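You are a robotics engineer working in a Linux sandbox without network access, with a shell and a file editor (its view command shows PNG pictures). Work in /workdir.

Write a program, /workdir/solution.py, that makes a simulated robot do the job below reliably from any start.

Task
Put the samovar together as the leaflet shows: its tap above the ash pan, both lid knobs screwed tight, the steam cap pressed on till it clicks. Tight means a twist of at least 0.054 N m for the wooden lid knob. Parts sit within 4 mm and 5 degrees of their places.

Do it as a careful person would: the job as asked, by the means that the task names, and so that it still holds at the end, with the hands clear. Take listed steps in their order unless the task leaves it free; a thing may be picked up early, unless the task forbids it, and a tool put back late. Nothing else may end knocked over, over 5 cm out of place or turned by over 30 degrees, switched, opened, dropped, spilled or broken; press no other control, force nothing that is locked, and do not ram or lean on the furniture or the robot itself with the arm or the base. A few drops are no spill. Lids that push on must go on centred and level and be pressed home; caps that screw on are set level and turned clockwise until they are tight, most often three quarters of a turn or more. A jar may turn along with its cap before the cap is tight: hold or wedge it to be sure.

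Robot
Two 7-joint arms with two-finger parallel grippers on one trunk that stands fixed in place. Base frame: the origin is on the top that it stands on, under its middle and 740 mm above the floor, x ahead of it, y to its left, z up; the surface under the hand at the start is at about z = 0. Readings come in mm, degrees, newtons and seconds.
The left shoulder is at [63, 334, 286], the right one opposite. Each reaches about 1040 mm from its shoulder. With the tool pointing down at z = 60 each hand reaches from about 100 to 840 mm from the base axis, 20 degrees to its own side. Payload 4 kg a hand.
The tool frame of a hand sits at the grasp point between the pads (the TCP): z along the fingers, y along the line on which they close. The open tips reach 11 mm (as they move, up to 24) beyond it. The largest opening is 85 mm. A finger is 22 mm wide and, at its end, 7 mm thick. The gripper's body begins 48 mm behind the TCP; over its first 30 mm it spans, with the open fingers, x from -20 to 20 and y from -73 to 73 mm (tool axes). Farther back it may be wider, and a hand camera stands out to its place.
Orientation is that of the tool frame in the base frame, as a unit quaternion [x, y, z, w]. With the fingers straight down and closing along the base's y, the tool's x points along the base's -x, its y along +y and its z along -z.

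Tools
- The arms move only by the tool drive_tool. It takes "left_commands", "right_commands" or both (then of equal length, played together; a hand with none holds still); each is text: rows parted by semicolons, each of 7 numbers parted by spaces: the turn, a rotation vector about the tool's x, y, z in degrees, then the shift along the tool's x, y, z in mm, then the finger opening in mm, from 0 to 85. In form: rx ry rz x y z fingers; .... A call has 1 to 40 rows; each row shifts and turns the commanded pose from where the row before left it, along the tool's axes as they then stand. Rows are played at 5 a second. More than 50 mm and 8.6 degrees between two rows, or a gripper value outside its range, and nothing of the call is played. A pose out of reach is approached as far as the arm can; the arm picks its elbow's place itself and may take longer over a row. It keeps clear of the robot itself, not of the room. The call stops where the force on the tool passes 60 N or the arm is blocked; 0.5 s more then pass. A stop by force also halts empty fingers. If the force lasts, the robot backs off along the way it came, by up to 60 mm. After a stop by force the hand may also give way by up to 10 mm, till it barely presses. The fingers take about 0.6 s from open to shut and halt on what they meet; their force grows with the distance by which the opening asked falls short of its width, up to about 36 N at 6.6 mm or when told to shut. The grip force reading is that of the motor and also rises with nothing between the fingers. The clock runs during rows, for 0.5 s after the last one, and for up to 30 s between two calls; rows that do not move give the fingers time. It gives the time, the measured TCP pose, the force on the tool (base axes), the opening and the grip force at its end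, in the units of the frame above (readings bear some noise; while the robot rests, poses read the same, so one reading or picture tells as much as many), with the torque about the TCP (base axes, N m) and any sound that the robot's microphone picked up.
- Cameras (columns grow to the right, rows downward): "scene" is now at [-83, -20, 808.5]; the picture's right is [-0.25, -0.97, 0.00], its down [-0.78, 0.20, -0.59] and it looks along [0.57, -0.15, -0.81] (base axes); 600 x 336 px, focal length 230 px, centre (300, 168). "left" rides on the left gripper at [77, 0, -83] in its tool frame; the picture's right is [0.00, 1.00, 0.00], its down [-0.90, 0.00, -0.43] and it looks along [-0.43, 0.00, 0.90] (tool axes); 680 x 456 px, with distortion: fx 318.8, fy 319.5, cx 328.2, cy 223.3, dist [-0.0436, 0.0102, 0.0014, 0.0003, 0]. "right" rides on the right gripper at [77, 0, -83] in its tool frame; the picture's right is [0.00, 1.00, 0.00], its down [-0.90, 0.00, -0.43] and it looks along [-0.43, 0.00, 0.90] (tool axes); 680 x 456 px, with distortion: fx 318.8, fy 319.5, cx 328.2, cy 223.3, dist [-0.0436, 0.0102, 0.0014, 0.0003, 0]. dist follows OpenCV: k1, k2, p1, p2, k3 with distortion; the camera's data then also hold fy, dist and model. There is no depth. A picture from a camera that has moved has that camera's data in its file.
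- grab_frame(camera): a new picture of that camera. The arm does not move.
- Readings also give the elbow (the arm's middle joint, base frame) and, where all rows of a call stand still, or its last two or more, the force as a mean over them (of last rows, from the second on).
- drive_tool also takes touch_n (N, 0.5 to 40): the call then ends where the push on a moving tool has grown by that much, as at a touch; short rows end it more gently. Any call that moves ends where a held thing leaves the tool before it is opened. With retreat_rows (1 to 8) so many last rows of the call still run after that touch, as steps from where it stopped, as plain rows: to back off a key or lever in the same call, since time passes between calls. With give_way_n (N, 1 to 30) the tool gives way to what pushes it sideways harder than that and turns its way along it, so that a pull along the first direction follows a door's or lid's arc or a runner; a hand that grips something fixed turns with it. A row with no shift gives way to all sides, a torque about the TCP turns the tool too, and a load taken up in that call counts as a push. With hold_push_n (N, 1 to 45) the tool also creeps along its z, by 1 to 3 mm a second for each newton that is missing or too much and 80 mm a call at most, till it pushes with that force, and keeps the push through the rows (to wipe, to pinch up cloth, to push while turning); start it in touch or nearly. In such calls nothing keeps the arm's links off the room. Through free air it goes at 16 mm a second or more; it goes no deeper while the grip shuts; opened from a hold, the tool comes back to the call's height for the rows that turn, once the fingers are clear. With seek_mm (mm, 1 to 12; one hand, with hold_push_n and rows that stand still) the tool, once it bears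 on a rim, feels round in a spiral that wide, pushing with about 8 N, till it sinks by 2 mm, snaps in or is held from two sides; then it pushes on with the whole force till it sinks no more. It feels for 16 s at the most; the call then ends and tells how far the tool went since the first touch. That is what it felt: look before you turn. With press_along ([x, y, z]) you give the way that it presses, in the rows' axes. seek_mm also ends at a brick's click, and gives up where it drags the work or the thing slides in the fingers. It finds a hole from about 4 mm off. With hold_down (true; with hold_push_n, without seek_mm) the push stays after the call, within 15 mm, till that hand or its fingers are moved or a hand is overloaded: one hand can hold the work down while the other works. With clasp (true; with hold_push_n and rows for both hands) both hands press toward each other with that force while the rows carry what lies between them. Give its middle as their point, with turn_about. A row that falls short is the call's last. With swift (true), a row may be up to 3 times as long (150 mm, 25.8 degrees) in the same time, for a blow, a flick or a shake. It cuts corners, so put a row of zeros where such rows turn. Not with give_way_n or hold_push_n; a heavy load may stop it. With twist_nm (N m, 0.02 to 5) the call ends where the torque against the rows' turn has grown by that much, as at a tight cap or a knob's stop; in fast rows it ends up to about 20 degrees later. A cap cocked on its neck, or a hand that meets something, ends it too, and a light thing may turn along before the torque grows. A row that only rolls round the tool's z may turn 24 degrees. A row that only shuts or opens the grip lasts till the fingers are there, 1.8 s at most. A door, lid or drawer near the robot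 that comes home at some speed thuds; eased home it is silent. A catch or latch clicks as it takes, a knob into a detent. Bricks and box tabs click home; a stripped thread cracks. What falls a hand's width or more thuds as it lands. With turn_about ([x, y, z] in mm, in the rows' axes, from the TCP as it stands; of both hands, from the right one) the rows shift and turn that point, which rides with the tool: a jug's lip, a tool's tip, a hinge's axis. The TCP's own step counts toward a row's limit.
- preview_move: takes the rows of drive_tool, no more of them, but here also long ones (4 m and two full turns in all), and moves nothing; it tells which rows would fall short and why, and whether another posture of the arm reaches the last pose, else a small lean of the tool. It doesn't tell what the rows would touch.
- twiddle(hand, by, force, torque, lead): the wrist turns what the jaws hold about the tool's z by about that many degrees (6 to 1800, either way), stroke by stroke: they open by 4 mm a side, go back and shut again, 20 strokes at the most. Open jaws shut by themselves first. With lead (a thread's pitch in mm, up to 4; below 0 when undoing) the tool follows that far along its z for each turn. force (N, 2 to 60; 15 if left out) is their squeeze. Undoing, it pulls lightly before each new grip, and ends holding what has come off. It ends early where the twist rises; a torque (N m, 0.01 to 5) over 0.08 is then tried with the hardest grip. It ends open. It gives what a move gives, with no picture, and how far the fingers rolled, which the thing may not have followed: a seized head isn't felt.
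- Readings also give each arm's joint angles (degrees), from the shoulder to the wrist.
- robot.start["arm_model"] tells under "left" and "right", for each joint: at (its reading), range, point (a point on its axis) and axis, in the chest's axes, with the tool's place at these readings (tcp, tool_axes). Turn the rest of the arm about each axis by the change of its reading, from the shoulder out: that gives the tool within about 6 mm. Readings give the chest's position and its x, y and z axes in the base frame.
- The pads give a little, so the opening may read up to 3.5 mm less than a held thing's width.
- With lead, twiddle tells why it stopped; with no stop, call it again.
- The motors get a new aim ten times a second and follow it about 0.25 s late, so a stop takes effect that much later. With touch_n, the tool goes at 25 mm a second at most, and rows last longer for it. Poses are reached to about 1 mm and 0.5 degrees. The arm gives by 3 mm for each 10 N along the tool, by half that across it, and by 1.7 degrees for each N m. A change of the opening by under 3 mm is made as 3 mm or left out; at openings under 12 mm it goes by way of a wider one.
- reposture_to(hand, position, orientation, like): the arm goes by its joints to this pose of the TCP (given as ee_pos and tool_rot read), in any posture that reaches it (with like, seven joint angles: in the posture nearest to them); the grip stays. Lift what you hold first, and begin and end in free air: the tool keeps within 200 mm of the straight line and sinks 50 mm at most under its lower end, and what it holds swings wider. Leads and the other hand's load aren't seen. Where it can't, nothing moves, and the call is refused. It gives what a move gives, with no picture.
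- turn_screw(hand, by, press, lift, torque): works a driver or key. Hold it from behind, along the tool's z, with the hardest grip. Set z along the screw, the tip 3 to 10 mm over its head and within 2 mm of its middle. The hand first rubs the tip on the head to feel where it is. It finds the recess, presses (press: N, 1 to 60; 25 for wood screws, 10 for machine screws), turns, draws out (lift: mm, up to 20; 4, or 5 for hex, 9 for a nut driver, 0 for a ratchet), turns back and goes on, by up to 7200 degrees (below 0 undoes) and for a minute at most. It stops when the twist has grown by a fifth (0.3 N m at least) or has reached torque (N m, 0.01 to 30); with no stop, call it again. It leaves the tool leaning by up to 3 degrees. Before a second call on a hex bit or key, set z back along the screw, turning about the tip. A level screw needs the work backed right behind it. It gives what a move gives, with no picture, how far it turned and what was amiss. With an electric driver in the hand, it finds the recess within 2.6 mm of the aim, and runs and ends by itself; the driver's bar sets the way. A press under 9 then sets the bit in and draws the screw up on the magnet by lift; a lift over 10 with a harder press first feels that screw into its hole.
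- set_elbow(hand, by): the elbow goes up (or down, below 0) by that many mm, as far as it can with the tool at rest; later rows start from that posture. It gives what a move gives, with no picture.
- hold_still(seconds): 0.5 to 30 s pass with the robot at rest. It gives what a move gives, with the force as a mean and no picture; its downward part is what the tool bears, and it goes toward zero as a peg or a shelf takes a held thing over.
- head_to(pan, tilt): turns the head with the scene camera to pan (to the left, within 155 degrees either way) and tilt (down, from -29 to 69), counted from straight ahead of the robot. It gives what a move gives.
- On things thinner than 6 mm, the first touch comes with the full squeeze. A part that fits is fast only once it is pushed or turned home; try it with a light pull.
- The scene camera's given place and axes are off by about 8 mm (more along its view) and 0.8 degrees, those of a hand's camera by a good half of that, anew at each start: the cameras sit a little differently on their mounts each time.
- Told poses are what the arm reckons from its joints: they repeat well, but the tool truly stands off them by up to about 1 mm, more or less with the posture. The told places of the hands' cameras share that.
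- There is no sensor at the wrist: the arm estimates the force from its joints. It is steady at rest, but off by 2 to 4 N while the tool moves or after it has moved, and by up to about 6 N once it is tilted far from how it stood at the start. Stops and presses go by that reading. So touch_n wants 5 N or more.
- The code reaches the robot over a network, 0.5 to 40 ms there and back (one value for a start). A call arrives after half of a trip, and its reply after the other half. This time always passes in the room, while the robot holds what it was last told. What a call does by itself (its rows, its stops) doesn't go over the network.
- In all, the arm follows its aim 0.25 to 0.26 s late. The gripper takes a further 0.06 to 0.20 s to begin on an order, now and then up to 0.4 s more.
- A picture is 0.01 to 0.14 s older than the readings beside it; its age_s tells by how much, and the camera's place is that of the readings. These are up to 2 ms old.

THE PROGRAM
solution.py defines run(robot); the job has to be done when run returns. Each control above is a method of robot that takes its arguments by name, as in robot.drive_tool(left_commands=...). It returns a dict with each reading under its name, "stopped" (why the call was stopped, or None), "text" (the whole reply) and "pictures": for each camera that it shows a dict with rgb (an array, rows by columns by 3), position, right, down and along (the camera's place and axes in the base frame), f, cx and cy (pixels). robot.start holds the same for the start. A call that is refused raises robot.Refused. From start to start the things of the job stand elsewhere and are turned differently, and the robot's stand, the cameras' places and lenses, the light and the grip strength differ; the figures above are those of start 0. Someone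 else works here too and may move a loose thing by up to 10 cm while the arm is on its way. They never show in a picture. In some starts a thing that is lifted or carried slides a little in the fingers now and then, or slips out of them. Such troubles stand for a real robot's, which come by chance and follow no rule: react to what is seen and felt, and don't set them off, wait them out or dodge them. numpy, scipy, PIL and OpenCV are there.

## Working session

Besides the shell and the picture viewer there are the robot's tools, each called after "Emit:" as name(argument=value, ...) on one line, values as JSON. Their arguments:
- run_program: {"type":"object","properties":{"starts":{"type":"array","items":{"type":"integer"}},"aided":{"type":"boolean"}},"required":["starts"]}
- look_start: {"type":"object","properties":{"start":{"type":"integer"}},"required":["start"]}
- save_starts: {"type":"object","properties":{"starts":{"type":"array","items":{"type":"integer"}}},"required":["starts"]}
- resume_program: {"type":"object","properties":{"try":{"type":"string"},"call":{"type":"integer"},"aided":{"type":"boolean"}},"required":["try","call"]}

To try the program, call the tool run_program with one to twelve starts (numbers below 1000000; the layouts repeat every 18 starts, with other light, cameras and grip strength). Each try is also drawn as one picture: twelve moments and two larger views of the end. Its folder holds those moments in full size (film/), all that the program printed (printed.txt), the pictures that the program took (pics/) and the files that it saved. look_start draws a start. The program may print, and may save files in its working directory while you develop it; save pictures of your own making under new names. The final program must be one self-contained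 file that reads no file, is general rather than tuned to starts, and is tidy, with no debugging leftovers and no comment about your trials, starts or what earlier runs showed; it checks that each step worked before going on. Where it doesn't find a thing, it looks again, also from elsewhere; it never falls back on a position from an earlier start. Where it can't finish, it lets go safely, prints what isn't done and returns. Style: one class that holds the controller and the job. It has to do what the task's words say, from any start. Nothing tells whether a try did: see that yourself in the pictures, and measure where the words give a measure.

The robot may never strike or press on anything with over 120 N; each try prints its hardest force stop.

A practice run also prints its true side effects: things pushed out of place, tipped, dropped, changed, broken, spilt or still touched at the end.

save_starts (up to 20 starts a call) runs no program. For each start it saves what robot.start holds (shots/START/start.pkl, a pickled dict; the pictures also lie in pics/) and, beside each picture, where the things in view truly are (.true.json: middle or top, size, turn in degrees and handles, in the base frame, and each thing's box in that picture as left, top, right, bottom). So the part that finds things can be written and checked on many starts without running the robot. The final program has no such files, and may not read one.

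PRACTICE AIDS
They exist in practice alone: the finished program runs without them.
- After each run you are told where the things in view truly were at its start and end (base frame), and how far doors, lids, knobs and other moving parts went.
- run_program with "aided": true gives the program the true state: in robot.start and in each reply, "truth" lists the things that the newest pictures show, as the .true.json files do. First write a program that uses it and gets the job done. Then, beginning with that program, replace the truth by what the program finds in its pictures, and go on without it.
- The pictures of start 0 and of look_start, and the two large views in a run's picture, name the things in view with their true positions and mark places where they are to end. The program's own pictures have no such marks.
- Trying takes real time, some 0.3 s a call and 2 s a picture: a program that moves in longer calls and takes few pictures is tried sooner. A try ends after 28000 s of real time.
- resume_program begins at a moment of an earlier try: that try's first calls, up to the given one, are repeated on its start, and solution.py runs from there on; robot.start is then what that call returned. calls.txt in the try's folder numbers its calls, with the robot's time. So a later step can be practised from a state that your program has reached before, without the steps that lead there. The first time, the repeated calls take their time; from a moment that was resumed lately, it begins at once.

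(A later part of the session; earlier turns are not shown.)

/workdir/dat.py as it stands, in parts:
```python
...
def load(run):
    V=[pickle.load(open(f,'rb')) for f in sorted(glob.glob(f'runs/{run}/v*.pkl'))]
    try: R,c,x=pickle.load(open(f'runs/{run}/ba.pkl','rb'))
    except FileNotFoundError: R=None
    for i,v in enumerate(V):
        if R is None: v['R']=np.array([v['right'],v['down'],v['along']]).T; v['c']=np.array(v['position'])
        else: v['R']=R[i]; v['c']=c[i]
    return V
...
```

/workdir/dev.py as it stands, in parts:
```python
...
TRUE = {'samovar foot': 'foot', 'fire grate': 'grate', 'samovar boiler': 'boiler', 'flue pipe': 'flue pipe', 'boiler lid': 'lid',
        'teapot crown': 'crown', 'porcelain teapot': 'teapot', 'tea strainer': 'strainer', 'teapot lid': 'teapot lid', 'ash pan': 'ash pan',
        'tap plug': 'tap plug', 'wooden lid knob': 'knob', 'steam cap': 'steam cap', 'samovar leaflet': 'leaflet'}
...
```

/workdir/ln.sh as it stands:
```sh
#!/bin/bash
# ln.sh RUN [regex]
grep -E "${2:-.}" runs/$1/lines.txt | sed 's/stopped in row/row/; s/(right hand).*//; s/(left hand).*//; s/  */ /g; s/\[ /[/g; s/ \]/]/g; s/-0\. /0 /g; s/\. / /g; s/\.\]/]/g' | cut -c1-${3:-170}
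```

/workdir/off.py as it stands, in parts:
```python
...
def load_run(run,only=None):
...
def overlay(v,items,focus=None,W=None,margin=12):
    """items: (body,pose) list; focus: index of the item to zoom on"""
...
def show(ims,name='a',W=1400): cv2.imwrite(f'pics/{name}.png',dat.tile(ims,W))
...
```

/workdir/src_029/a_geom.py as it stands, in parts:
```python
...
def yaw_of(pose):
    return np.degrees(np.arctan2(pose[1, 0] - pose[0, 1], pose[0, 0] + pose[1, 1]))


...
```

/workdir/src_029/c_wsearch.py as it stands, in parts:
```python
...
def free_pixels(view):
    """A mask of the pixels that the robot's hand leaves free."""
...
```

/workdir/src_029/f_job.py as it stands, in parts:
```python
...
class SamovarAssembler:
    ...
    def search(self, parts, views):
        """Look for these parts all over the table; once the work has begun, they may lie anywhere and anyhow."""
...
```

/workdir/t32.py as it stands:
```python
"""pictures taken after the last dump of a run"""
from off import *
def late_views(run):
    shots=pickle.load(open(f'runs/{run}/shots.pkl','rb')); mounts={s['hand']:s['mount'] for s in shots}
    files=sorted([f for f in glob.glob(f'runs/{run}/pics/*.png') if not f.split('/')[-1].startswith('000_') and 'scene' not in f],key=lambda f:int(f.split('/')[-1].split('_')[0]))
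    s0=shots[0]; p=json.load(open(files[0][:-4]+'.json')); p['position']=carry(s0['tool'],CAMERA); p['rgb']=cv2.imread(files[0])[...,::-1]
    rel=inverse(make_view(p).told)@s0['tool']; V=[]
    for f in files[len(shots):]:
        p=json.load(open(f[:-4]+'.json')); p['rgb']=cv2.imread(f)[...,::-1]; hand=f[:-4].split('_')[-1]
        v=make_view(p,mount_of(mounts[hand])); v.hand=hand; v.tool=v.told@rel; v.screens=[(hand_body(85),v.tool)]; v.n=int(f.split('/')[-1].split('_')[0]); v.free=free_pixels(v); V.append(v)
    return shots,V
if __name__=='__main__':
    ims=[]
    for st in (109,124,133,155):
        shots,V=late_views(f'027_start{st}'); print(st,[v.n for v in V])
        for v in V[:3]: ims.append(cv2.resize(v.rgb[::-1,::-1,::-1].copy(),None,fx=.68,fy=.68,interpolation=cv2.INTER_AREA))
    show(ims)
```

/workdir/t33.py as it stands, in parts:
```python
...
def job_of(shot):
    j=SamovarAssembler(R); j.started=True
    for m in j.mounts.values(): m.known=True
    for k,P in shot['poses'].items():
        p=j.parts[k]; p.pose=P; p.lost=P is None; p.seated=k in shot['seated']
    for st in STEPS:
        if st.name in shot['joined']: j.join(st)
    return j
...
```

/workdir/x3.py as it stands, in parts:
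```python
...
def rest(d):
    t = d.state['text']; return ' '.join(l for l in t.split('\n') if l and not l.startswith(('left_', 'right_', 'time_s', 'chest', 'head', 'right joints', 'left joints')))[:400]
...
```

View /workdir/pics/a.png

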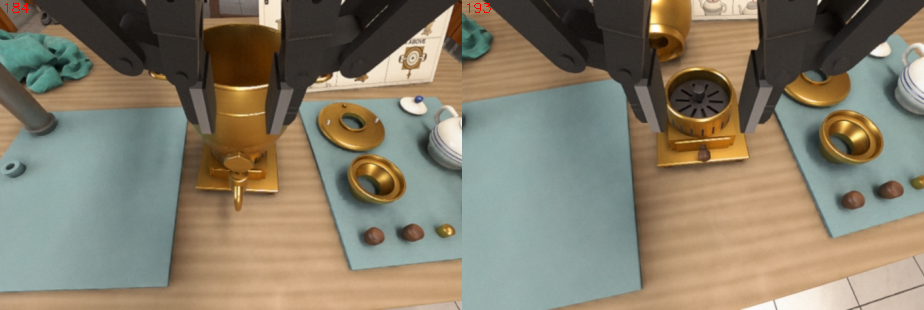

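```bash
cd /workdir && sed -n 2867,2888p runs/029_start212/log.txt | cut -c1-250 | sed 's/.*-> //' ; ls runs/029_start212/*.pkl; grep -c TURN runs/02[89]_start*/lines.txt | tr '\n' ' '; grep -h "TURN" runs/02[89]_start*/lines.txt | awk '{$1="";print}' | sort | tr '\n' ';'
```

```text
187 drive_tool {'right_commands': '0.179 0.000 1.016 -0.020 2.212 0.003 28.500;0.179 0.000 1.016 -0.020 2.212 0.003 28.500;0.179 0.000 1.016 -0.020 2.212 0.003 28.500;0.179 0.000 1.016 -0.020 2.212 0.003 28.500;0.179 0.000 1.016 -0.020 2.212 0.003 28
left_ee_pos: [300.2, 540.1, 379.9]
left_tool_rot: [1.0, 0.002, 0.002, 0.001]
left_ft_force: [1.3, 1.0, 2.1]
left_wrist_torque: [-0.13, 0.17, 0.27]
left_width: 85.0
left_grip_force: 0.1
left_joint angles: [-31.2, 0.3, 10.6, 92.8, -0.3, 86.8, 41.5]
left_elbow: [60.0, 337.0, 707.0]
right_ee_pos: [614.4, -225.5, 115.3]
right_tool_rot: [0.991, -0.104, -0.086, -0.009]
right_ft_force: [1.1, -0.1, -0.1]
right_wrist_torque: [0.14, 0.23, 0.02]
right_width: 28.3
right_grip_force: 0.0
right_joint angles: [9.8, 51.0, 2.4, 63.5, -5.4, 74.9, -18.2]
right_elbow: [383.0, -280.1, 550.1]
right joints allow a turn about the tool's z of: [180.0, -220.0]
chest position: [0.1, 0.1, 285.7]
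chest axes: [[1.0, 0.0, 0.0], [0.0, 1.0, 0.0], [0.0, 0.0, 1.0]]
head pan, tilt: [-29.7, 62.5]
188 drive_tool {'right_commands': '-0.201 -0.000 -1.137 -0.025 -2.475 0.004 28.500;-0.201 -0.000 -1.137 -0.025 -2.475 0.004 28.500;-0.201 -0.000 -1.137 -0.025 -2.475 0.004 28.500;-0.201 -0.000 -1.137 -0.025 -2.475 0.004 28.500;0.000 0.000 0.000 0.000
runs/029_start212/shots.pkl
runs/029_start212/state045.pkl
runs/029_start212/state074.pkl
runs/029_start212/state097.pkl
runs/029_start212/state135.pkl
runs/029_start212/state173.pkl
runs/029_start212/state307.pkl
runs/028_start200/lines.txt:2 runs/028_start201/lines.txt:2 runs/028_start202/lines.txt:2 runs/028_start203/lines.txt:4 runs/028_start204/lines.txt:0 runs/028_start205/lines.txt:1 runs/028_start206/lines.txt:2 runs/028_start207/lines.txt:1 runs/028_start208/lines.txt:4 runs/028_start209/lines.txt:0 runs/028_start210/lines.txt:1 runs/028_start211/lines.txt:0 runs/029_start205/lines.txt:0 runs/029_start209/lines.txt:3 runs/029_start211/lines.txt:2 runs/029_start212/lines.txt:2 runs/029_start213/lines.txt:0 runs/029_start214/lines.txt:1 runs/029_start215/lines.txt:4 runs/029_start216/lines.txt:2 runs/029_start217/lines.txt:2 runs/029_start218/lines.txt:0 runs/029_start219/lines.txt:0 runs/029_start221/lines.txt:1  TURN boiler -2.3; TURN boiler -2.4; TURN boiler -2.6; TURN boiler -3.3; TURN boiler -3.4; TURN boiler -4.6; TURN boiler -5.0; TURN boiler 2.2; TURN boiler 2.7; TURN boiler 2.7; TURN boiler 2.8; TURN boiler 4.2; TURN grate -3.7; TURN lid -2.0; TURN lid -2.0; TURN lid -2.1; TURN lid -2.1; TURN lid -2.8; TURN lid -3.2; TURN lid -3.4; TURN lid -3.6; TURN lid -4.1; TURN lid -4.3; TURN lid -5.9; TURN lid -6.1; TURN lid -7.9; TURN lid 4.1; TURN tap plug -2.8; TURN tap plug -3.0; TURN tap plug -4.0; TURN tap plug -4.2; TURN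 tap plug -4.3; TURN tap plug -6.1; TURN tap plug 2.9; TURN tap plug 4.7; TURN tap plug 5.0;
```

```bash
cd /workdir && ./ln.sh 029_start212 "boiler|plug" 150 | sed -n 1,22p; cat build.py | head -30; ls x*.py; cat x9.py | head -40
```

```text
97 PLAN boiler t169 right gc 0.0 turn 0 spin 1 cost 9.2
101 reach_for boiler 0.62/664 [-0.9 0.2 -0] y-0.1 t0.0 err [-0.3 -0.1 -0] -0.5 t0
110 load boiler 0.62/0.62/439 w3.8 [0.1 -0.1 -0.3] [0.2 -0.2 0.2] err [0.3 -0.7 0.6] 0.6 t0 lag [-0.4 -0.1 -0.4]
112 load boiler 0.57/0.62/443 w3.8 [0 -0.1 -0.3] [0.2 -0.1 0] err [-0.9 -0.5 1.6] 0.6 t0 lag [0.1 0.1 -0.4]
114 load boiler 0.53/0.62/442 w3.8 [-0.1 -0.1 -0.2] [0.1 0 -0] err [0.2 -0.3 1.5] 0.1 t0 lag [-0.6 0.2 -0.2]
117 load boiler 0.56/0.62/447 w3.8 [-0.1 -0.1 0] [0.2 0.1 -0] err [0.4 -0.4 0.9] 0.1 t0 lag [-0.4 0.6 -0.6]
117 in boiler pecks 1 [-0.2 -0.3 5.6] F [1.2, -0.2, -5.5]
120 confirm boiler 0.00/0 [0 0 0] y0.0 t0.0 err [-0.4 -1.5 0.3] 1.1 t0
127 review boiler 0.56/995 [0.5 0.9 -0.2] y-0.4 t0.3 err [0 -0.7 0.1] 0.7 t0
127 review boiler 0.56/999 [-0.2 0.5 0] y-0.2 t0.0 err [0 -1 0.3] 0.7 t0
127 REVIEW t205 boiler 0.9/0
135 inspect boiler 0.62/1207 [0 0.6 -0.6] y-0.3 t0.2 err [0 -0.4 0.2] 0.4 t0
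135 PLAN tap plug t218 right gc 0.0 turn 0 spin 0 cost 9.0
138 reach_for tap plug 0.62/84 [-0.1 -0.2 -0] y-1.6 t0.0 err [-0.7 -0.6 -0] -0.2 t0
147 load tap plug 0.46/0.56/87 w27.6 [0 0 -0.3] [0.5 0 -0.1] err [0.4 -0.6 0.4] -0.2 t4 lag [-0.2 -0.1 -0.1]
149 load tap plug 0.44/0.56/86 w27.6 [0 -0.1 -0.5] [0.3 -0.2 -0.1] err [0.1 -0.9 -0.1] -0.2 t4 lag [-0.3 0 0.4]
149 bring boiler 0.54/677 [0.3 -0.2 -0] y0.1 t0.0 err [0.3 -0.6 0.3] 0.4 t0
152 load tap plug 0.46/0.56/87 w27.6 [0 0.1 -0.6] [0.2 0.1 -0.1] err [0.1 -0.8 -0.3] -0.2 t4 lag [0 -0.3 0.6]
155 load tap plug 0.59/0.56/66 w27.6 [0 0 -0.5] [0.3 0.5 -0.1] err [0.3 -1.4 0.3] -0.2 t4 stop lag [-0.2 0 -0]
155 in tap plug pecks 1 [0.2 -0.3 6.3] F [0.2, -2.2, 0.0]
158 confirm tap plug 0.00/0 [0 0 0] y0.0 t0.0 err [0.2 -2.1 0] 3.8 t0
165 review boiler 0.56/967 [-0.2 0.1 0] y1.9 t0.2 err [0.1 0.4 0.3] 0.3 t0
"""build.py [experiment.py [state.pkl]] : no arguments makes the final file"""
import sys,glob,base64
s=''.join(open(f).read() for f in sorted(glob.glob('src/*.py')))
if len(sys.argv)>1:
    s+=open('dev.py').read()+'\nSTATE = %r\n'%(base64.b64encode(open(sys.argv[2],'rb').read()).decode() if len(sys.argv)>2 else '')+open(sys.argv[1]).read()
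compile(s,'solution.py','exec'); open('solution.py','w').write(s); print(len(s.splitlines()),'lines')
x1.py
x2.py
x3.py
x4.py
x5.py
x6.py
x7.py
x8.py
x9.py
xa.py
xb.py
ROLES = {0: [502.0, -192.0], 1: [378.0, 84.0], 2: [464.0, -176.0], 3: [493.0, -167.0], 4: [514.0, -176.0], 5: [474.0, -192.0], 6: [474.0, -153.0], 7: [472.0, -209.0], 8: [496.0, -201.0], 9: [484.0, -212.0], 10: [516.0, -187.0], 11: [505.0, -216.0]}
def TT(d, name): return next((t for t in d.robot.truth if t['name'] == name), None)
def snap(d, h):
    live = TT(d, 'samovar boiler'); d.robot.grab_frame(camera=h); f, b = TT(d, 'samovar foot'), TT(d, 'samovar boiler')
    if f: d.F = np.array([*f['centre'][:2], f['yaw']])
    if b: d.B = np.array([*b['centre'], b['yaw'], b['tilt']]); d.bt = b
    return d.F.copy(), d.B.copy(), live == b
def boiler_trials(d, role):
    rng = np.random.default_rng(role)
    for st in STEPS[:2 * (role % 2)]: d.persist(st.name, partial(d.put_on, st))
    if not d.front_known: d.find_front()
    step, part = STEPS[2], d.parts['boiler']
    plan = d.plan(step, part.pose, d.goal_of(step), d.lead_of(step)); h, grip = plan.hand, plan.grip
    d.take(plan); d.lift(); d.bring(step, 0); inhand = d.held.pose; d.held = None
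    F, B, _ = snap(d, h); off = np.r_[d.foot.pose[:2, 3], yaw_of(d.foot.pose)] - F; t0 = d.state['time_s']
    def axis(F, yaw): return upright((*(F + off)[:2], part.level), yaw + off[2])
    def jolt(a, b): return np.abs(a[0] - b[0]).max() > 2 or b[1][4] > 2 and a[1][4] < 2
    conds = [(m, y) for m in ('touch', 'settle', 'press', 'drop') for y in (0, 3.5, 7.5)]; queue = []; first = True
    while d.state['time_s'] < t0 + 430:
        if not queue: queue = [conds[i] for i in rng.permutation(len(conds))]
        mode, yaw = queue.pop(); yaw *= rng.choice([-1, 1])
        a = snap(d, h); seat = axis(a[0], a[0][2] + yaw)
        d.glide(h, raised(seat, 13 if first else 4) @ inverse(inhand), 4); first = False
        lag = ((d.aim[h] - d.tool(h)) @ inhand)[:3, 3] * [1, 1, 0]; end = moved(seat, lag) @ inverse(inhand)
        if mode == 'drop': d.glide(h, raised(end, 2.5), 1.5, touch_n=5)
        else:
            d.glide(h, raised(end, -4.5), 1.5, touch_n=5)
            if mode != 'touch': d.glide(h, raised(d.aim[h], -2 if mode == 'settle' else -5), 1.5)
        Fz = d.state[h + '_ft_force']; b = snap(d, h); d.jaws(h, 25); c = snap(d, h)
        ok = c[1][4] <= 1 and c[1][2] <= 136
        if c[1][2] < 120 or c[1][4] > 25: d.say('TRIAL', mode, yaw, 'THROWN', b[:2], c[:2]); return
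        if ok: d.glide(h, axis(c[0], c[1][3]) @ grip.pose, 5)
        d.jaws(h, 0); e = snap(d, h)
        if ok and not jolt(c, e) and e[1][2] <= 137: inhand = inverse(d.tool(h)) @ axis(e[0], e[1][3]); d.glide(h, raised(d.aim[h], 4), 2); g = snap(d, h)
        else:
            d.glide(h, raised(d.aim[h], 17), 4); g = snap(d, h); first = True
            if g[1][2] < 120 or d.state[h + '_width'] < 2: d.say('TRIAL', mode, yaw, 'LOST', b[:2], c[:2], e[:2], g[:2]); return
            P = true_pose(d.bt); P[2, 3] = g[1][2] - 62.7; inhand = inverse(d.tool(h)) @ moved(P, (*off[:2], 0))
        d.say('TRIAL', mode, yaw, 'rel %d' % wrap(b[1][3] - b[0][2]), 'z%d t%d' % (b[1][2], b[1][4]), 'F', np.array(Fz), 'jolts', ''.join(k for k, u, v in (('D', a, b), ('O', b, c), ('S', c, e), ('U', e, g)) if jolt(u, v)) or '-',
              'ok' * int(ok), 'dF', c[0] - b[0], 'B', c[1], 'live', c[2])
```

```bash
cd /workdir && ./ln.sh 029_start213 "grate|pipe|SETBACK" 160 | grep -v " load grate" | head -50; grep -n "slipped\|left the tool\|heard" runs/029_start213/log.txt | cut -c1-120 | head
```

```text
74 PLAN grate t140 right gc 0.0 turn 144 spin 108 cost 9.4
77 reach_for grate 0.53/333 [0 0.1 -0.1] y0.1 t0.0 err [0.6 -0.2 -0.1] t0
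84 SETBACK grate it slipped out of the fingers
96 search 4 t171 missing ['grate'] []
105 search 8 t187 missing [] [('grate', [588.0, -396.0, 8.0])]
112 examine grate was 0 now 0 0.64/656 tilt 0 floor 8.0 err [0.3 0 0] t0
112 PLAN grate t204 right gc 0.0 turn 252 spin 72 cost 9.7
116 reach_for grate 0.51/335 [0.1 -0.4 -0.1] y36.1 t0.0 err [0.5 -0.5 -0.1] t0
123 SETBACK grate it slipped out of the fingers
133 search 4 t234 missing ['grate'] []
142 search 8 t250 missing [] [('grate', [553.0, -352.0, 8.0])]
151 examine grate was 0 now 0 0.63/658 tilt 0 floor 8.0 err [0.8 -0.1 0] t0
151 PLAN grate t275 right gc 0.0 turn 0 spin 36 cost 9.7
154 reach_for grate 0.56/334 [0.1 -0.3 -0.1] y0.1 t0.0 err [0.9 -0.3 -0.1] t0
170 in grate pecks 1 [0.9 0.5 -0.8] F [0.0, -1.0, 0.1]
174 confirm grate 0.64/250 [0.8 1 -0.3] y-0.0 t0.3 err [0.2 0 0.2] t0
236 PLAN flue pipe t382 right gc 0.0 turn 120 spin 90 cost 8.7
239 reach_for flue pipe 0.63/203 [0.2 0.4 -0.1] y0.1 t0.0 err [0.1 0.2 -0.1] t0
246 SETBACK flue pipe it slipped out of the fingers
256 search 4 t412 missing ['flue pipe'] []
265 search 8 t426 missing ['flue pipe'] []
274 search 12 t442 missing ['flue pipe'] []
283 search 16 t462 missing ['flue pipe'] []
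292 search 16 t484 missing ['flue pipe'] []
301 search 16 t504 missing ['flue pipe'] []
314 search 16 t535 missing ['flue pipe'] []
323 search 16 t556 missing ['flue pipe'] []
335 search 16 t583 missing ['flue pipe'] []
348 search 16 t611 missing ['flue pipe'] []
357 search 16 t630 missing ['flue pipe'] []
1239:stopped (right hand): the held thing left the tool; the commanded pose is now the measured one
1826:stopped (right hand): the held thing left the tool; the commanded pose is now the measured one
3717:stopped (right hand): the held thing left the tool; the commanded pose is now the measured one
```

View /workdir/runs/029_start213/film.png

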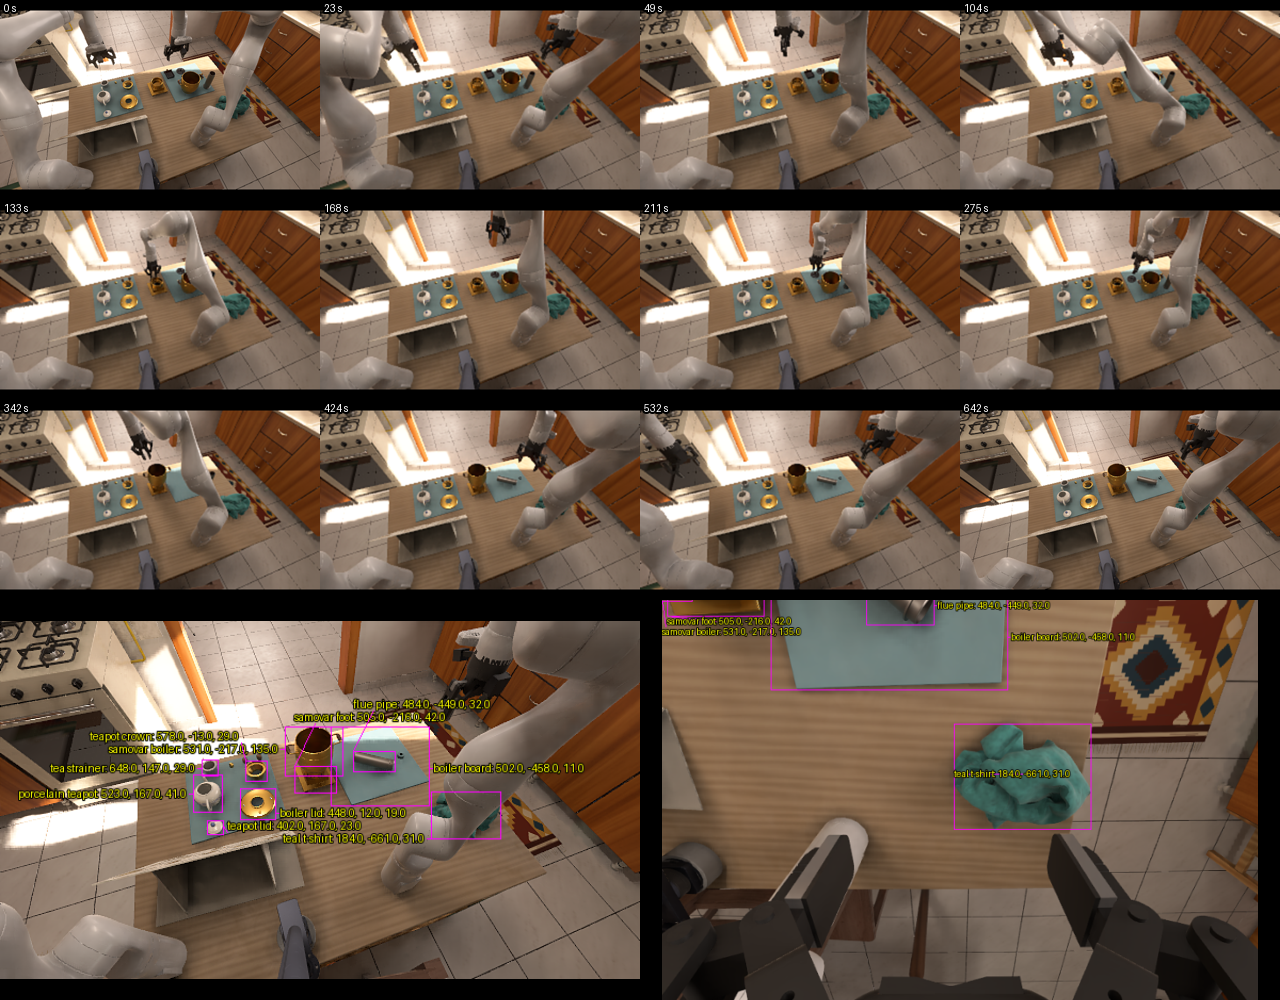

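```bash
cd /workdir && cat t33.py t34.py; cat src/c_wsearch.py
```

```text
"""time the search for a slipped boiler"""
from t32 import *
import sys
class R: start={h+k:v for h in HANDS for k,v in (('_ee_pos',[0,0,0]),('_tool_rot',[0,1,0,0]))}
def job_of(shot):
    j=SamovarAssembler(R); j.started=True
    for m in j.mounts.values(): m.known=True
    for k,P in shot['poses'].items():
        p=j.parts[k]; p.pose=P; p.lost=P is None; p.seated=k in shot['seated']
    for st in STEPS:
        if st.name in shot['joined']: j.join(st)
    return j
if __name__=='__main__':
  for st in (109,124,133,155):
    shots,V=late_views(f'027_start{st}'); j=job_of(shots[-1]); p=j.parts['boiler']; t=time.time()
    if len(sys.argv)>1: is_plain=lambda f:False; SamovarAssembler.search.__globals__['is_plain']=is_plain
    j.search([p],V); f=fit([track(p.body,p.pose,ASKEW)],V,j.scenery(p),FINE)
    print(st,'%.0fs'%(time.time()-t),p.lost,p.pose[:3,3],'%.0f'%tilt_of(p.pose),'%.2f/%d'%(f.score,f.seen),'tilt %.1f'%tilt_of(f.pose),f.pose[:3,3], __import__('resource').getrusage(0).ru_maxrss // 1024,flush=True)
    if len(sys.argv)>1: break
"""t34.py RUN part FROM TO [E1 E2]: offline search (views FROM..TO) and examine (views E1 E2)"""
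from t33 import *
run,name=sys.argv[1:3]; a,b=map(int,sys.argv[3:5]); shots=pickle.load(open(f'runs/{run}/shots.pkl','rb')); ns=[s['n'] for s in shots if a<=s['n']<=b]
V=list(load_run(run,ns).values())
for v in V: v.free=free_pixels(v)
j=job_of(V[-1].s); p=j.parts[name]; t=time.time(); j.search([p],V)
print(len(V),'views %.0fs'%(time.time()-t),'lost',p.lost)
ts=[u for s in shots if s['n']<=b for u in s['truth'] if TRUE.get(u['name'])==p.kind][-2:]; print([(u['centre'],u['tilt']) for u in ts])
if not p.lost:
    f=fit([track(p.body,p.pose,ON_ITS_LEVEL)],V,j.scenery(p),FINE); print(carry(p.pose,(p.body.rows[:,:3].min(0)+p.body.rows[:,:3].max(0))/2),'%.0f %.2f/%d'%(tilt_of(p.pose),f.score,f.seen))
    E=list(load_run(run,[int(x) for x in sys.argv[5:]]).values()) or V[:2]
    j.make_way_for=lambda h:0; j.look_from=lambda *a:E; t=time.time(); f=j.examine(p)
    print('examine %.0fs'%(time.time()-t),carry(p.pose,(p.body.rows[:,:3].min(0)+p.body.rows[:,:3].max(0))/2),'%.0f %.2f/%d'%(tilt_of(p.pose),f.score,f.seen))
    show([overlay(v,[(p.body,p.pose)],0,300,20) for v in E])


# ---------------------------------------------------------------- searching the table

LEAFLET_HEIGHT = 280
YAWS = {'foot': range(0, 90, 5), 'ash pan': range(0, 360, 10), 'boiler': range(0, 360, 8), 'teapot': range(0, 360, 8),
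        'tap plug': range(0, 180, 20)}


@lru_cache(maxsize=None)
def outline_of(kind, rest):
    """Samples of the level edges that a part shows from above, as rows of point and tangent."""
    body, pose = body_of(kind), resting(kind, rest)
    above = make_view(dict(rgb=np.zeros((400, 400, 3), np.uint8), right=(1, 0, 0), down=(0, -1, 0), along=(0, 0, -1),
                           position=(0, 0, 900), f=900, cx=200, cy=200))
    index, weight = shown_edges(above, body, pose)
    rows = placed(body.rows[np.sort(index[weight == 1])], None, pose).rows
    rows = rows[np.abs(rows[:, 5]) < 0.5, :6]
    return rows[np.unique(np.linspace(0, len(rows) - 1, 70).astype(int))]


def free_pixels(view):
    """A mask of the pixels that the robot's hand leaves free."""
    mask = np.full(view.size[::-1], FIXED_POINT, np.uint8)
    for body, pose in view.screens:
        points = carry(pose, body.skin[::3])
        for pixel in project(view, points[carry(inverse(view.pose), points)[:, 2] > 25]):
            cv2.circle(mask, (int(pixel[0]), int(pixel[1])), 13, 0, -1)
    return mask


def area_under(views):
    """The lowest and highest corner of the part of the table that the views look down on."""
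    eyes = np.array([view.pose[:2, 3] for view in views])
    return np.array([eyes.min(0) - 330, eyes.max(0) + 330])


def level_edges(views, area, height):
    """A level plane in 2 mm cells: how well (in per cent) the views show an edge there in each of 8 directions."""
    count = ((area[1] - area[0]) // 2).astype(int)
    sums = np.zeros((3, *count[::-1]), np.float32)
    for view in views:
        below = view.pose[:2, 3] - area[0]
        low, high = (np.clip((below + side * 330) // 2, 0, count).astype(int) for side in (-1, 1))
        if (high - low).min() < 3:
            continue
        lines = [area[0, i] + 2.0 * np.arange(low[i], high[i]) for i in (0, 1)]
        grid = np.stack(np.meshgrid(*lines, [height]), -1)[:, :, 0].astype(np.float32)
        pixels = project(view, grid)
        nearness = np.maximum(1 - ((grid[..., :2] - area[0] - below) ** 2).sum(-1) / 330 ** 2, 0)
        weight = sample(view.free, pixels) * in_picture(view, pixels) * nearness
        lab = sample(view.lab, pixels)
        dx, dy = cv2.Sobel(lab, -1, 1, 0, scale=1 / 8), cv2.Sobel(lab, -1, 0, 1, scale=1 / 8)
        xx, xy, yy = (np.einsum('ijk,ijk->ij', a, b) for a, b in ((dx, dx), (dx, dy), (dy, dy)))
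        sums[:, low[1]:high[1], low[0]:high[0]] += [(yy - xx) * weight / (xx + yy + 30),
                                                    -2 * xy * weight / (xx + yy + 30), weight]
    even, odd = sums[:2] / (sums[2] + 0.6)
    return [(100 * np.maximum(np.cos(angle) * even + np.sin(angle) * odd, -0.3)).astype(np.int8)
            for angle in np.arange(8, dtype=np.float32) * np.pi / 4]


def outline_map(level, kind, floor, rest=STANDS):
    """For each cell, how well the kind's outline matches the levels when it rests there, and at which yaw."""
    outline = outline_of(kind, rest)
    edges = [level(height) for height in np.round((outline[:, 2] + floor) / 4) * 4]
    depth, width = edges[0][0].shape
    best, best_yaw = np.zeros((2, depth, width), np.int16)
    rim = int(np.linalg.norm(outline[:, :2], axis=1).max() / 2) + 1
    for yaw in YAWS.get(kind, [0]) if rest == STANDS else range(0, 360, int(np.clip(100 / rim, 3, 10))):
        rows = carry(upright((0, 0, 0), yaw), outline.reshape(-1, 2, 3))
        places = np.round(rows[:, 0, :2] / 2).astype(int) + rim
        ways = np.round(np.arctan2(rows[:, 1, 1], rows[:, 1, 0]) * 8 / np.pi).astype(int) % 8
        match = np.zeros((depth, width), np.int16)
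        for (x, y), way, edge in zip(places, ways, edges):
            match[rim:-rim, rim:-rim] += edge[way][y:y + depth - 2 * rim, x:x + width - 2 * rim]
        best_yaw[match > best] = yaw
        best = np.maximum(best, match)
    return best / np.float32(100 * len(edges)), best_yaw


def peaks(score, yaw, area, floor, count):
    """Upright poses at the highest peaks of a map."""
    score = score.copy()
    for _ in range(count):
        row, column = np.unravel_index(score.argmax(), score.shape)
        yield upright((*(area[0] + 2 * np.array([column, row])), floor), yaw[row, column]), score[row, column]
        cv2.circle(score, (int(column), int(row)), 9, -1, -1)


def settle(views, kind, rest, spot, others):
    """Fit a part to the views that rests near a spot and on its level."""
    lying = resting(kind, rest)
    for scales in ((3, 2, 1.5), (1.5, 1, 1)):
        found = fit([track(body_of(kind), spot @ lying, ON_ITS_LEVEL, spot)], views, others, scales)
        moved_to = found.pose @ inverse(lying)
        spot = upright((*moved_to[:2, 3], spot[2, 3]), yaw_of(moved_to))
        found.pose, lying = spot @ lying, inverse(spot) @ facing(views, kind, spot @ lying)
    return found


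def is_plain(found):
    """Whether a fit is so good, over so many edges, that no other need be tried."""
    return found.score > 0.52 and found.seen > 600


def middle_of(part):
    """The spot on which a part rests."""
    return (part.pose @ inverse(resting(part.kind, rest_at(part.kind, part.pose))))[:2, 3]


def misses_at(part, pose):
    """How often the part was vainly sought at a place."""
    return sum(np.linalg.norm(pose[:2, 3] - decoy) < 12 for decoy in part.decoys)


def rough_place(views, kind):
    """Where a large round part stands, from views whose camera may be off by a centimetre."""
    total, area, slack = 0, area_under(views), cv2.getStructuringElement(cv2.MORPH_ELLIPSE, (11, 11))
    for view in views:
        score, yaw = outline_map(lru_cache(maxsize=None)(partial(level_edges, [view], area)), kind, BOARD)
        total = total + cv2.GaussianBlur(cv2.dilate(score, slack), (0, 0), 2) ** 3
    return next(peaks(total, yaw, area, BOARD, 1))[0]


def feature_points(views):
    """Points in the room at which printed or patterned marks show in two views."""
    finder, found = cv2.SIFT_create(1200), []
    for view in views:
        marks, looks = finder.detectAndCompute(view.rgb, view.free)
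        if len(marks) > 1:
            lens = np.array([[view.focal[0], 0, view.centre[0]], [0, view.focal[1], view.centre[1]], [0, 0, 1]])
            flat = cv2.undistortPoints(cv2.KeyPoint_convert(marks)[:, None], lens, view.dist)[:, 0]
            found.append((view.pose[:3, 3], unit(np.c_[flat, np.ones(len(flat))] @ view.pose[:3, :3].T), looks))
    points = [np.zeros((0, 3))]
    for (eye, rays, looks), (other_eye, other_rays, other_looks) in combinations(found, 2):
        pairs = np.array([(a.queryIdx, a.trainIdx) for a, b in cv2.BFMatcher().knnMatch(looks, other_looks, 2)
                          if a.distance < 0.75 * b.distance], int).reshape(-1, 2)
        first, second = rays[pairs[:, 0]], other_rays[pairs[:, 1]]
        normal = np.cross(first, second)
        reach = (np.cross(other_eye - eye, second) * normal).sum(1) / np.maximum((normal ** 2).sum(1), 1e-9)
        sound = (np.abs(unit(normal) @ (other_eye - eye)) < 1.5) & (np.linalg.norm(normal, axis=1) > 0.08)
        points.append((eye + reach[:, None] * first)[sound & (reach > 120)])
    return np.vstack(points)


def leaflet_face(views):
    """Points all over the standing leaflet's face: the steep plane that bears the most marks."""
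    points = feature_points(views)
    points = thinned(points[(points[:, 2] > 25) & (points[:, 2] < LEAFLET_HEIGHT)], 6)
    if len(points) < 30:
        return np.zeros((0, 3))
    a, b, c = points[np.random.default_rng(0).integers(len(points), size=(3, 400))]
    normals = unit(np.cross(b - a, c - a))
    near = np.abs(((points - a[:, None]) * normals[:, None]).sum(2)) < 4
    steep = np.linalg.norm(normals[:, :2], axis=1) > 0.6
    points = points[near[(near.sum(1) * steep).argmax()]]
    middle = points.mean(0)
    normal = np.linalg.svd(points - middle, full_matrices=False)[2][2]
    across = unit(np.cross(UP, normal))
    slope = np.cross(normal, across)
    if len(points) < 30 or slope[2] < 0.6:
        return np.zeros((0, 3))
    left, right = np.percentile((points - middle) @ across, [2, 98])
    return np.array([middle + across * side + slope * (height - middle[2]) / slope[2]
                     for side in np.arange(left - 50, right + 60, 10) for height in range(0, LEAFLET_HEIGHT, 10)])
```

```bash
cd /workdir && cat src/c_vision.py; python - <<'EOF'
import pickle
S=pickle.load(open('runs/029_start213/shots.pkl','rb'))
for s in S:
    if 246<s['n']<310: print(s['n'],[(t['centre'],t['yaw'],t['tilt']) for t in s['truth'] if t['name']=='flue pipe'],end='; ')
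EOF
```

```text
# ---------------------------------------------------------------- pictures

# How freely a pose is fitted, in mm along and degrees about x, y and z.
MOUNT_LEEWAY = np.array([4, 4, 5, 0.6, 0.6, 0.6])
STANDING = np.array([5, 5, 1, 0, 0, 5])
ON_ITS_LEVEL = np.array([5, 5, 0.3, 0, 0, 5])
ASKEW = np.array([4, 4, 3, 8, 8, 5])
SEATED = np.array([3, 3, 1, 1.5, 1.5, 4])
LOOSELY_SEATED = np.array([3, 3, 3, 4.5, 4.5, 4])
SLIDING = np.array([0.5, 0.3, 2, 1, 3, 0.7])
FINE = (2, 1.5, 1, 1, 0.8)
FIXED_POINT = 128


def make_view(picture, mount=np.eye(4)):
    """A picture with its lens, its camera's pose and its smoothed colours, with more contrast in the dark."""
    told = np.eye(4)
    u, _, vt = np.linalg.svd(np.array([picture['right'], picture['down'], picture['along']]).T)
    told[:3, :3], told[:3, 3] = u @ vt, picture['position']
    rgb = np.ascontiguousarray(picture['rgb'])
    lab = cv2.cvtColor(cv2.GaussianBlur(rgb.astype(np.float32) / 255, (0, 0), 0.8), cv2.COLOR_RGB2Lab)
    dark = np.exp(-lab[..., :1] / 20)
    lab = np.dstack([lab[..., :1] + 30 * (1 - dark), lab[..., 1:] * (1.5 + 2.25 * dark)]) * FIXED_POINT
    return Record(rgb=rgb, lab=lab.astype(np.int16), told=told, pose=told @ mount, screens=[], free=None,
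                  focal=np.array([picture['f'], picture.get('fy', picture['f'])]),
                  centre=np.array([picture['cx'], picture['cy']]), size=np.array(rgb.shape[1::-1]),
                  dist=np.array(picture.get('dist', np.zeros(5)), float))


def project(view, points):
    local = (points - view.pose[:3, 3]) @ view.pose[:3, :3]
    depth = np.maximum(local[..., 2], 1e-3)
    x, y = np.clip(local[..., 0] / depth, -2, 2), np.clip(local[..., 1] / depth, -2, 2)
    k1, k2, p1, p2, _ = view.dist
    r2 = x * x + y * y
    grow = 1 + r2 * (k1 + k2 * r2)
    bent = [x * grow + 2 * p1 * x * y + p2 * (r2 + 2 * x * x), y * grow + 2 * p2 * x * y + p1 * (r2 + 2 * y * y)]
    return np.stack(bent, -1) * view.focal + view.centre


def in_picture(view, pixels, margin=4):
    return ((pixels > margin) & (pixels < view.size - 1 - margin)).all(-1)


def sample(image, pixels):
    grid = pixels.astype(np.float32).reshape(len(pixels), -1, 2)
    values = cv2.remap(image, grid, None, cv2.INTER_LINEAR, borderMode=cv2.BORDER_REPLICATE)
    return values.reshape(pixels.shape[:-1] + image.shape[2:]) / np.float32(FIXED_POINT)


def shown_edges(view, body, pose, others=()):
    """Indices and weights of the body's edge samples that the view shows, about 3 pixels apart."""
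    rows, eye = body.rows, view.pose[:3, 3]
    sight = carry(inverse(pose), eye) - rows[:, :3]
    first, second = (sight * rows[:, 6:9]).sum(1) > 0, (sight * rows[:, 9:12]).sum(1) > 0
    weight = np.where(first != second, 1.0, rows[:, 12] * first) * ~body.seam
    index = np.flatnonzero(weight)
    pixels = project(view, carry(pose, rows[index, :3]))
    index = index[in_picture(view, pixels)]
    clear = carry(pose, rows[index, :3] + 1.3 * unit(rows[index, 6:9] + rows[index, 9:12]))
    for other, place in [*view.screens, (body, pose), *others]:
        if len(index):
            keep = ~blocked(other, place, clear, eye)
            index, clear = index[keep], clear[keep]
    index = index[np.argsort(-weight[index], kind='stable')]
    cells = (project(view, carry(pose, rows[index, :3])) // 2.5).astype(int) @ [1, 1000]
    index = index[np.unique(cells, return_index=True)[1]]
    return index, weight[index]


def edge_pixels(view, rows, pose):
    """Edge samples as points in the room, as pixels, and as normals in the picture."""
    turn = np.swapaxes(pose[..., :3, :3], -1, -2)
    points = rows[:, :3] @ turn + pose[..., None, :3, 3]
    pixels = project(view, points)
    tangent = unit(project(view, points + 0.1 * rows[:, 3:6] @ turn) - pixels)
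    return points, pixels, tangent[..., ::-1] * [1, -1]


def edge_strength(view, pixels, normals):
    """How strongly the picture changes across, rather than along, the given edges."""
    across, along = (np.linalg.norm(sample(view.lab, pixels + way) - sample(view.lab, pixels - way), axis=-1) / 2
                     for way in (normals, normals[..., ::-1] * [1, -1]))
    return np.maximum(across - along, 0)


def match_edges(view, pixels, normals, scale):
    """For each edge sample, the offset along its normal to the likeliest edge in the picture, and its worth."""
    offsets = np.arange(-np.ceil(2.5 * scale + 1), np.ceil(2.5 * scale + 1) + 0.1, 0.5)
    strength = edge_strength(view, pixels[:, None] + offsets[:, None] * normals[:, None], normals[:, None])
    left, middle, right = strength[:, :-2], strength[:, 1:-1], strength[:, 2:]
    worth = middle ** 2 / (middle ** 2 + 9) * ((middle >= left) & (middle > right))
    best = (worth * middle ** 0.3 * np.exp(-0.5 * (offsets[1:-1] / (1.3 * scale)) ** 2)).argmax(1)
    at = np.arange(len(best)), best
    fine = 0.25 * (left[at] - right[at]) / np.minimum(left[at] - 2 * middle[at] + right[at], -1e-6)
    return offsets[1:-1][best] + np.clip(fine, -0.25, 0.25), worth[at]


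def sweep_edges(view, pixels, normals, weight, reach):
    """Like match_edges, but for the one shift of all samples together that puts most of them on edges."""
    line = np.linspace(-reach, reach, 25)
    shifts, stride = np.stack(np.meshgrid(line, line), -1).reshape(-1, 2), len(pixels) // 120 + 1
    strength = edge_strength(view, pixels[::stride] + shifts[:, None], normals[::stride])
    scores = strength / (strength + 5) @ weight[::stride] / weight[::stride].sum()
    return normals @ shifts[scores.argmax()], np.full(len(pixels), scores.max() - np.median(scores))


def pixel_slopes(view, points, normals):
    """How far each point's pixel moves along its normal for a millimetre along each base axis."""
    pixels = project(view, points)
    return np.stack([((project(view, points + step) - pixels) * normals).sum(1) for step in np.eye(3) * 0.1], 1) * 10


def track(body, pose, leeway, pivot=None):
    """A body whose pose may be fitted; the leeway is in mm and degrees along and about the pivot's axes."""
    return Record(body=body, first=pose, pose=pose, leeway=np.maximum(leeway, 1e-3), change=np.zeros(6),
                  pivot=frame(pose[:3, 3]) if pivot is None else pivot, score=0.0, seen=0.0)


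def fit(tracks, views, others=(), scales=(4, 3, 2, 1.5, 1, 1, 0.8), mount=None):
    """Move the tracks, and the camera's mount if one is given, until their edges lie on those in the views."""
    count = 6 * len(tracks) + 6
    stiffness = np.concatenate([t.leeway for t in tracks] + [MOUNT_LEEWAY if mount else np.full(6, 1e-3)]) ** -2.0
    shown = {}
    for turn, scale in enumerate(scales):
        change = np.concatenate([t.change for t in tracks] + [mount.change if mount else np.zeros(6)])
        normal, pull = np.diag(stiffness), -stiffness * change
        for number, thing in enumerate(tracks):
            slots = np.r_[6 * number:6 * number + 6, count - 6:count]
            around = [*others, *[(t.body, t.pose) for t in tracks if t is not thing]]
            found = thing.seen = 0.0
            for place, view in enumerate(views):
                if turn % 3 == 0:
                    shown[number, place] = shown_edges(view, thing.body, thing.pose, around)
                index, weight = shown[number, place]
                if len(index) < 8:
                    continue
                points, pixels, normals = edge_pixels(view, thing.body.rows[index], thing.pose)
                if scale > 3:
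                    offsets, worth = sweep_edges(view, pixels, normals, weight, scale)
                else:
                    offsets, worth = match_edges(view, pixels, normals, scale)
                slopes = pixel_slopes(view, points, normals)
                rates = np.c_[rates_about(thing.pivot, points, slopes), -rates_about(view.pose, points, slopes)]
                found += (weight * worth * np.exp(-0.5 * (offsets / 1.2) ** 2)).sum()
                thing.seen += weight.sum()
                doubt = 1 + (offsets / scale) ** 2 if scale <= 3 else 1 + 4 * np.mean(offsets ** 2) / scale ** 2
                weight = weight * worth / (doubt ** 2 * min(scale, 1.5) ** 2 * (2 + weight.sum() / 100))
                normal[np.ix_(slots, slots)] += rates.T @ (rates * weight[:, None])
                pull[slots] += rates.T @ (weight * offsets)
            thing.score = found / max(thing.seen, 8)
        change = (change + np.linalg.solve(normal, pull)).reshape(-1, 6)
        for thing, own in zip(tracks, change):
            thing.change = own
            thing.pose = thing.pivot @ frame(own[:3], own[3:]) @ inverse(thing.pivot) @ thing.first
        if mount:
            mount.change = change[-1]
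            for view in views:
                view.pose = view.told @ frame(mount.change[:3], mount.change[3:])
    return tracks[0]


def rates_about(pivot, points, slopes):
    """How far the pixels move for a shift along, and a turn about, each of the pivot's axes."""
    turning = np.radians(np.cross(points - pivot[:3, 3], slopes))
    return np.c_[slopes @ pivot[:3, :3], turning @ pivot[:3, :3]]


def likeliest(views, body, pose, spans, others=(), pivot=None):
    """The pose that puts most of the body's edges on edges in the views; spans give (reach, step) for each freedom."""
    lines = [step * np.arange(-(reach // step), reach // step + 1) for reach, step in
             (spans.get(freedom, (0, 1)) for freedom in ('x', 'y', 'z', 'roll', 'pitch', 'yaw'))]
    changes = np.stack(np.meshgrid(*lines), -1).reshape(-1, 6)
    moves, pivot = np.tile(np.eye(4), (len(changes), 1, 1)), frame(pose[:3, 3]) if pivot is None else pivot
    moves[:, :3, 3], moves[:, :3, :3] = changes[:, :3], Rotation.from_rotvec(changes[:, 3:], degrees=True).as_matrix()
    poses, total = pivot @ moves @ inverse(pivot) @ pose, -1e-6 * np.abs(changes).sum(1)
    for view in views:
        index, weight = shown_edges(view, body, pose, others)
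        if len(index) >= 8:
            stride = len(index) // 150 + 1
            strength = edge_strength(view, *edge_pixels(view, body.rows[index[::stride]], poses)[1:])
            total += strength ** 2 / (strength ** 2 + 9) @ weight[::stride] * stride
    return poses[total.argmax()]


def facing(views, kind, pose):
    """The pose turned so that a round part's marks lie where the views show them."""
    return likeliest(views, marks_of(kind), pose, dict(yaw=(180, 1.5)), pivot=pose) if marks_of(kind) else pose


def recess_contrast(view, foot):
    """How much darker the foot's front looks just within the jambs than on them; None if the view does not show it."""
    patches = carry(foot, np.stack(np.meshgrid([-0.7, 0, 0.7], [-42], [32, 35, 38, 41]), -1).reshape(-1, 3)
                    + np.array([-34.5, -27.8, 27.8, 34.5])[:, None, None] * [1, 0, 0])
    eye, pixels = view.pose[:3, 3], project(view, patches)
    if (unit(patches[2, 4] - eye) @ foot[:3, 1] < 0.35 or not in_picture(view, pixels).all()
            or any(blocked(*screen, patches[:, 4], eye).any() for screen in view.screens)):
        return None
    light = np.log(sample(view.rgb, pixels).mean((1, 2)) * FIXED_POINT + 12)
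    return min(light[0] - light[1], light[3] - light[2])
250 [([484.0, -449.0, 32.0], 143.0, 92)]; 252 [([484.0, -449.0, 32.0], 143.0, 92)]; 254 [([484.0, -449.0, 32.0], 143.0, 92)]; 256 [([484.0, -449.0, 32.0], 143.0, 92)]; 259 [([484.0, -449.0, 32.0], 143.0, 92)]; 261 [([484.0, -449.0, 32.0], 143.0, 92)]; 263 [([484.0, -449.0, 32.0], 143.0, 92)]; 265 [([484.0, -449.0, 32.0], 143.0, 92)]; 268 [([484.0, -449.0, 32.0], 143.0, 92)]; 270 [([484.0, -449.0, 32.0], 143.0, 92)]; 272 [([484.0, -449.0, 32.0], 143.0, 92)]; 274 [([484.0, -449.0, 32.0], 143.0, 92)]; 277 [([484.0, -449.0, 32.0], 143.0, 92)]; 279 [([484.0, -449.0, 32.0], 143.0, 92)]; 281 [([484.0, -449.0, 32.0], 143.0, 92)]; 283 [([484.0, -449.0, 32.0], 143.0, 92)]; 286 [([484.0, -449.0, 32.0], 143.0, 92)]; 288 [([484.0, -449.0, 32.0], 143.0, 92)]; 290 [([484.0, -449.0, 32.0], 143.0, 92)]; 292 [([484.0, -449.0, 32.0], 143.0, 92)]; 295 [([484.0, -449.0, 32.0], 143.0, 92)]; 297 [([484.0, -449.0, 32.0], 143.0, 92)]; 299 [([484.0, -449.0, 32.0], 143.0, 92)]; 301 [([484.0, -449.0, 32.0], 143.0, 92)]; 308 [([484.0, -449.0, 32.0], 143.0, 92)]; 
```

```bash
cd /workdir && cat > t39.py <<'EOF'
"""t39.py RUN part FROM TO: all candidates of the search"""
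from t33 import *
run,name=sys.argv[1:3]; a,b=map(int,sys.argv[3:5]); shots=pickle.load(open(f'runs/{run}/shots.pkl','rb')); ns=[s['n'] for s in shots if a<=s['n']<=b]
V=list(load_run(run,ns).values())
for v in V: v.free=free_pixels(v)
j=job_of(V[-1].s); p=j.parts[name]; G=SamovarAssembler.search.__globals__; _s=G['settle']; out=[]
def st(views,kind,rest,spot,others):
    f=_s(views,kind,rest,spot,others); out.append((f.score*min(f.seen,50),rest.tilt,spot[:3,3].round(),round(yaw_of(spot)),f)); return f
G['settle']=st; j.search([p],V)
print('lost',p.lost,[(u['centre'],u['tilt']) for s in shots if a<=s['n']<=b for u in s['truth'] if TRUE.get(u['name'])==p.kind][-1:])
out.sort(key=lambda o:-o[0])
for o in out[:6]: print(o[1:4],'%.2f/%d'%(o[4].score,o[4].seen))
f=out[0][4]; show([overlay(v,[(p.body,f.pose)],0,300,20) for v in V[:4]])
EOF
python t39.py 029_start213 "flue pipe" 250 256; python t39.py 029_start213 "flue pipe" 250 274
```

```text
lost True [([484.0, -449.0, 32.0], 92)]
(92, array([ 485., -449.,    8.]), 51) 0.41/704
(92, array([ 485., -449.,    0.]), 51) 0.37/697
(92, array([ 473., -465.,    8.]), 51) 0.26/707
(92, array([ 489., -635.,    0.]), -177) 0.26/518
(92, array([ 497., -435.,    8.]), -129) 0.26/693
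(92, array([ 671., -471.,    8.]), -87) 0.25/463
lost True [([484.0, -449.0, 32.0], 92)]
(92, array([ 485., -449.,    8.]), 51) 0.41/2050
(92, array([ 673., -425.,    0.]), -87) 0.36/948
(92, array([ 485., -449.,    0.]), 51) 0.35/2024
(92, array([ 669., -387.,    8.]), -87) 0.27/1000
(92, array([ 669., -427.,    8.]), -87) 0.26/1050
(92, array([ 497., -435.,    8.]), -129) 0.25/1984
```

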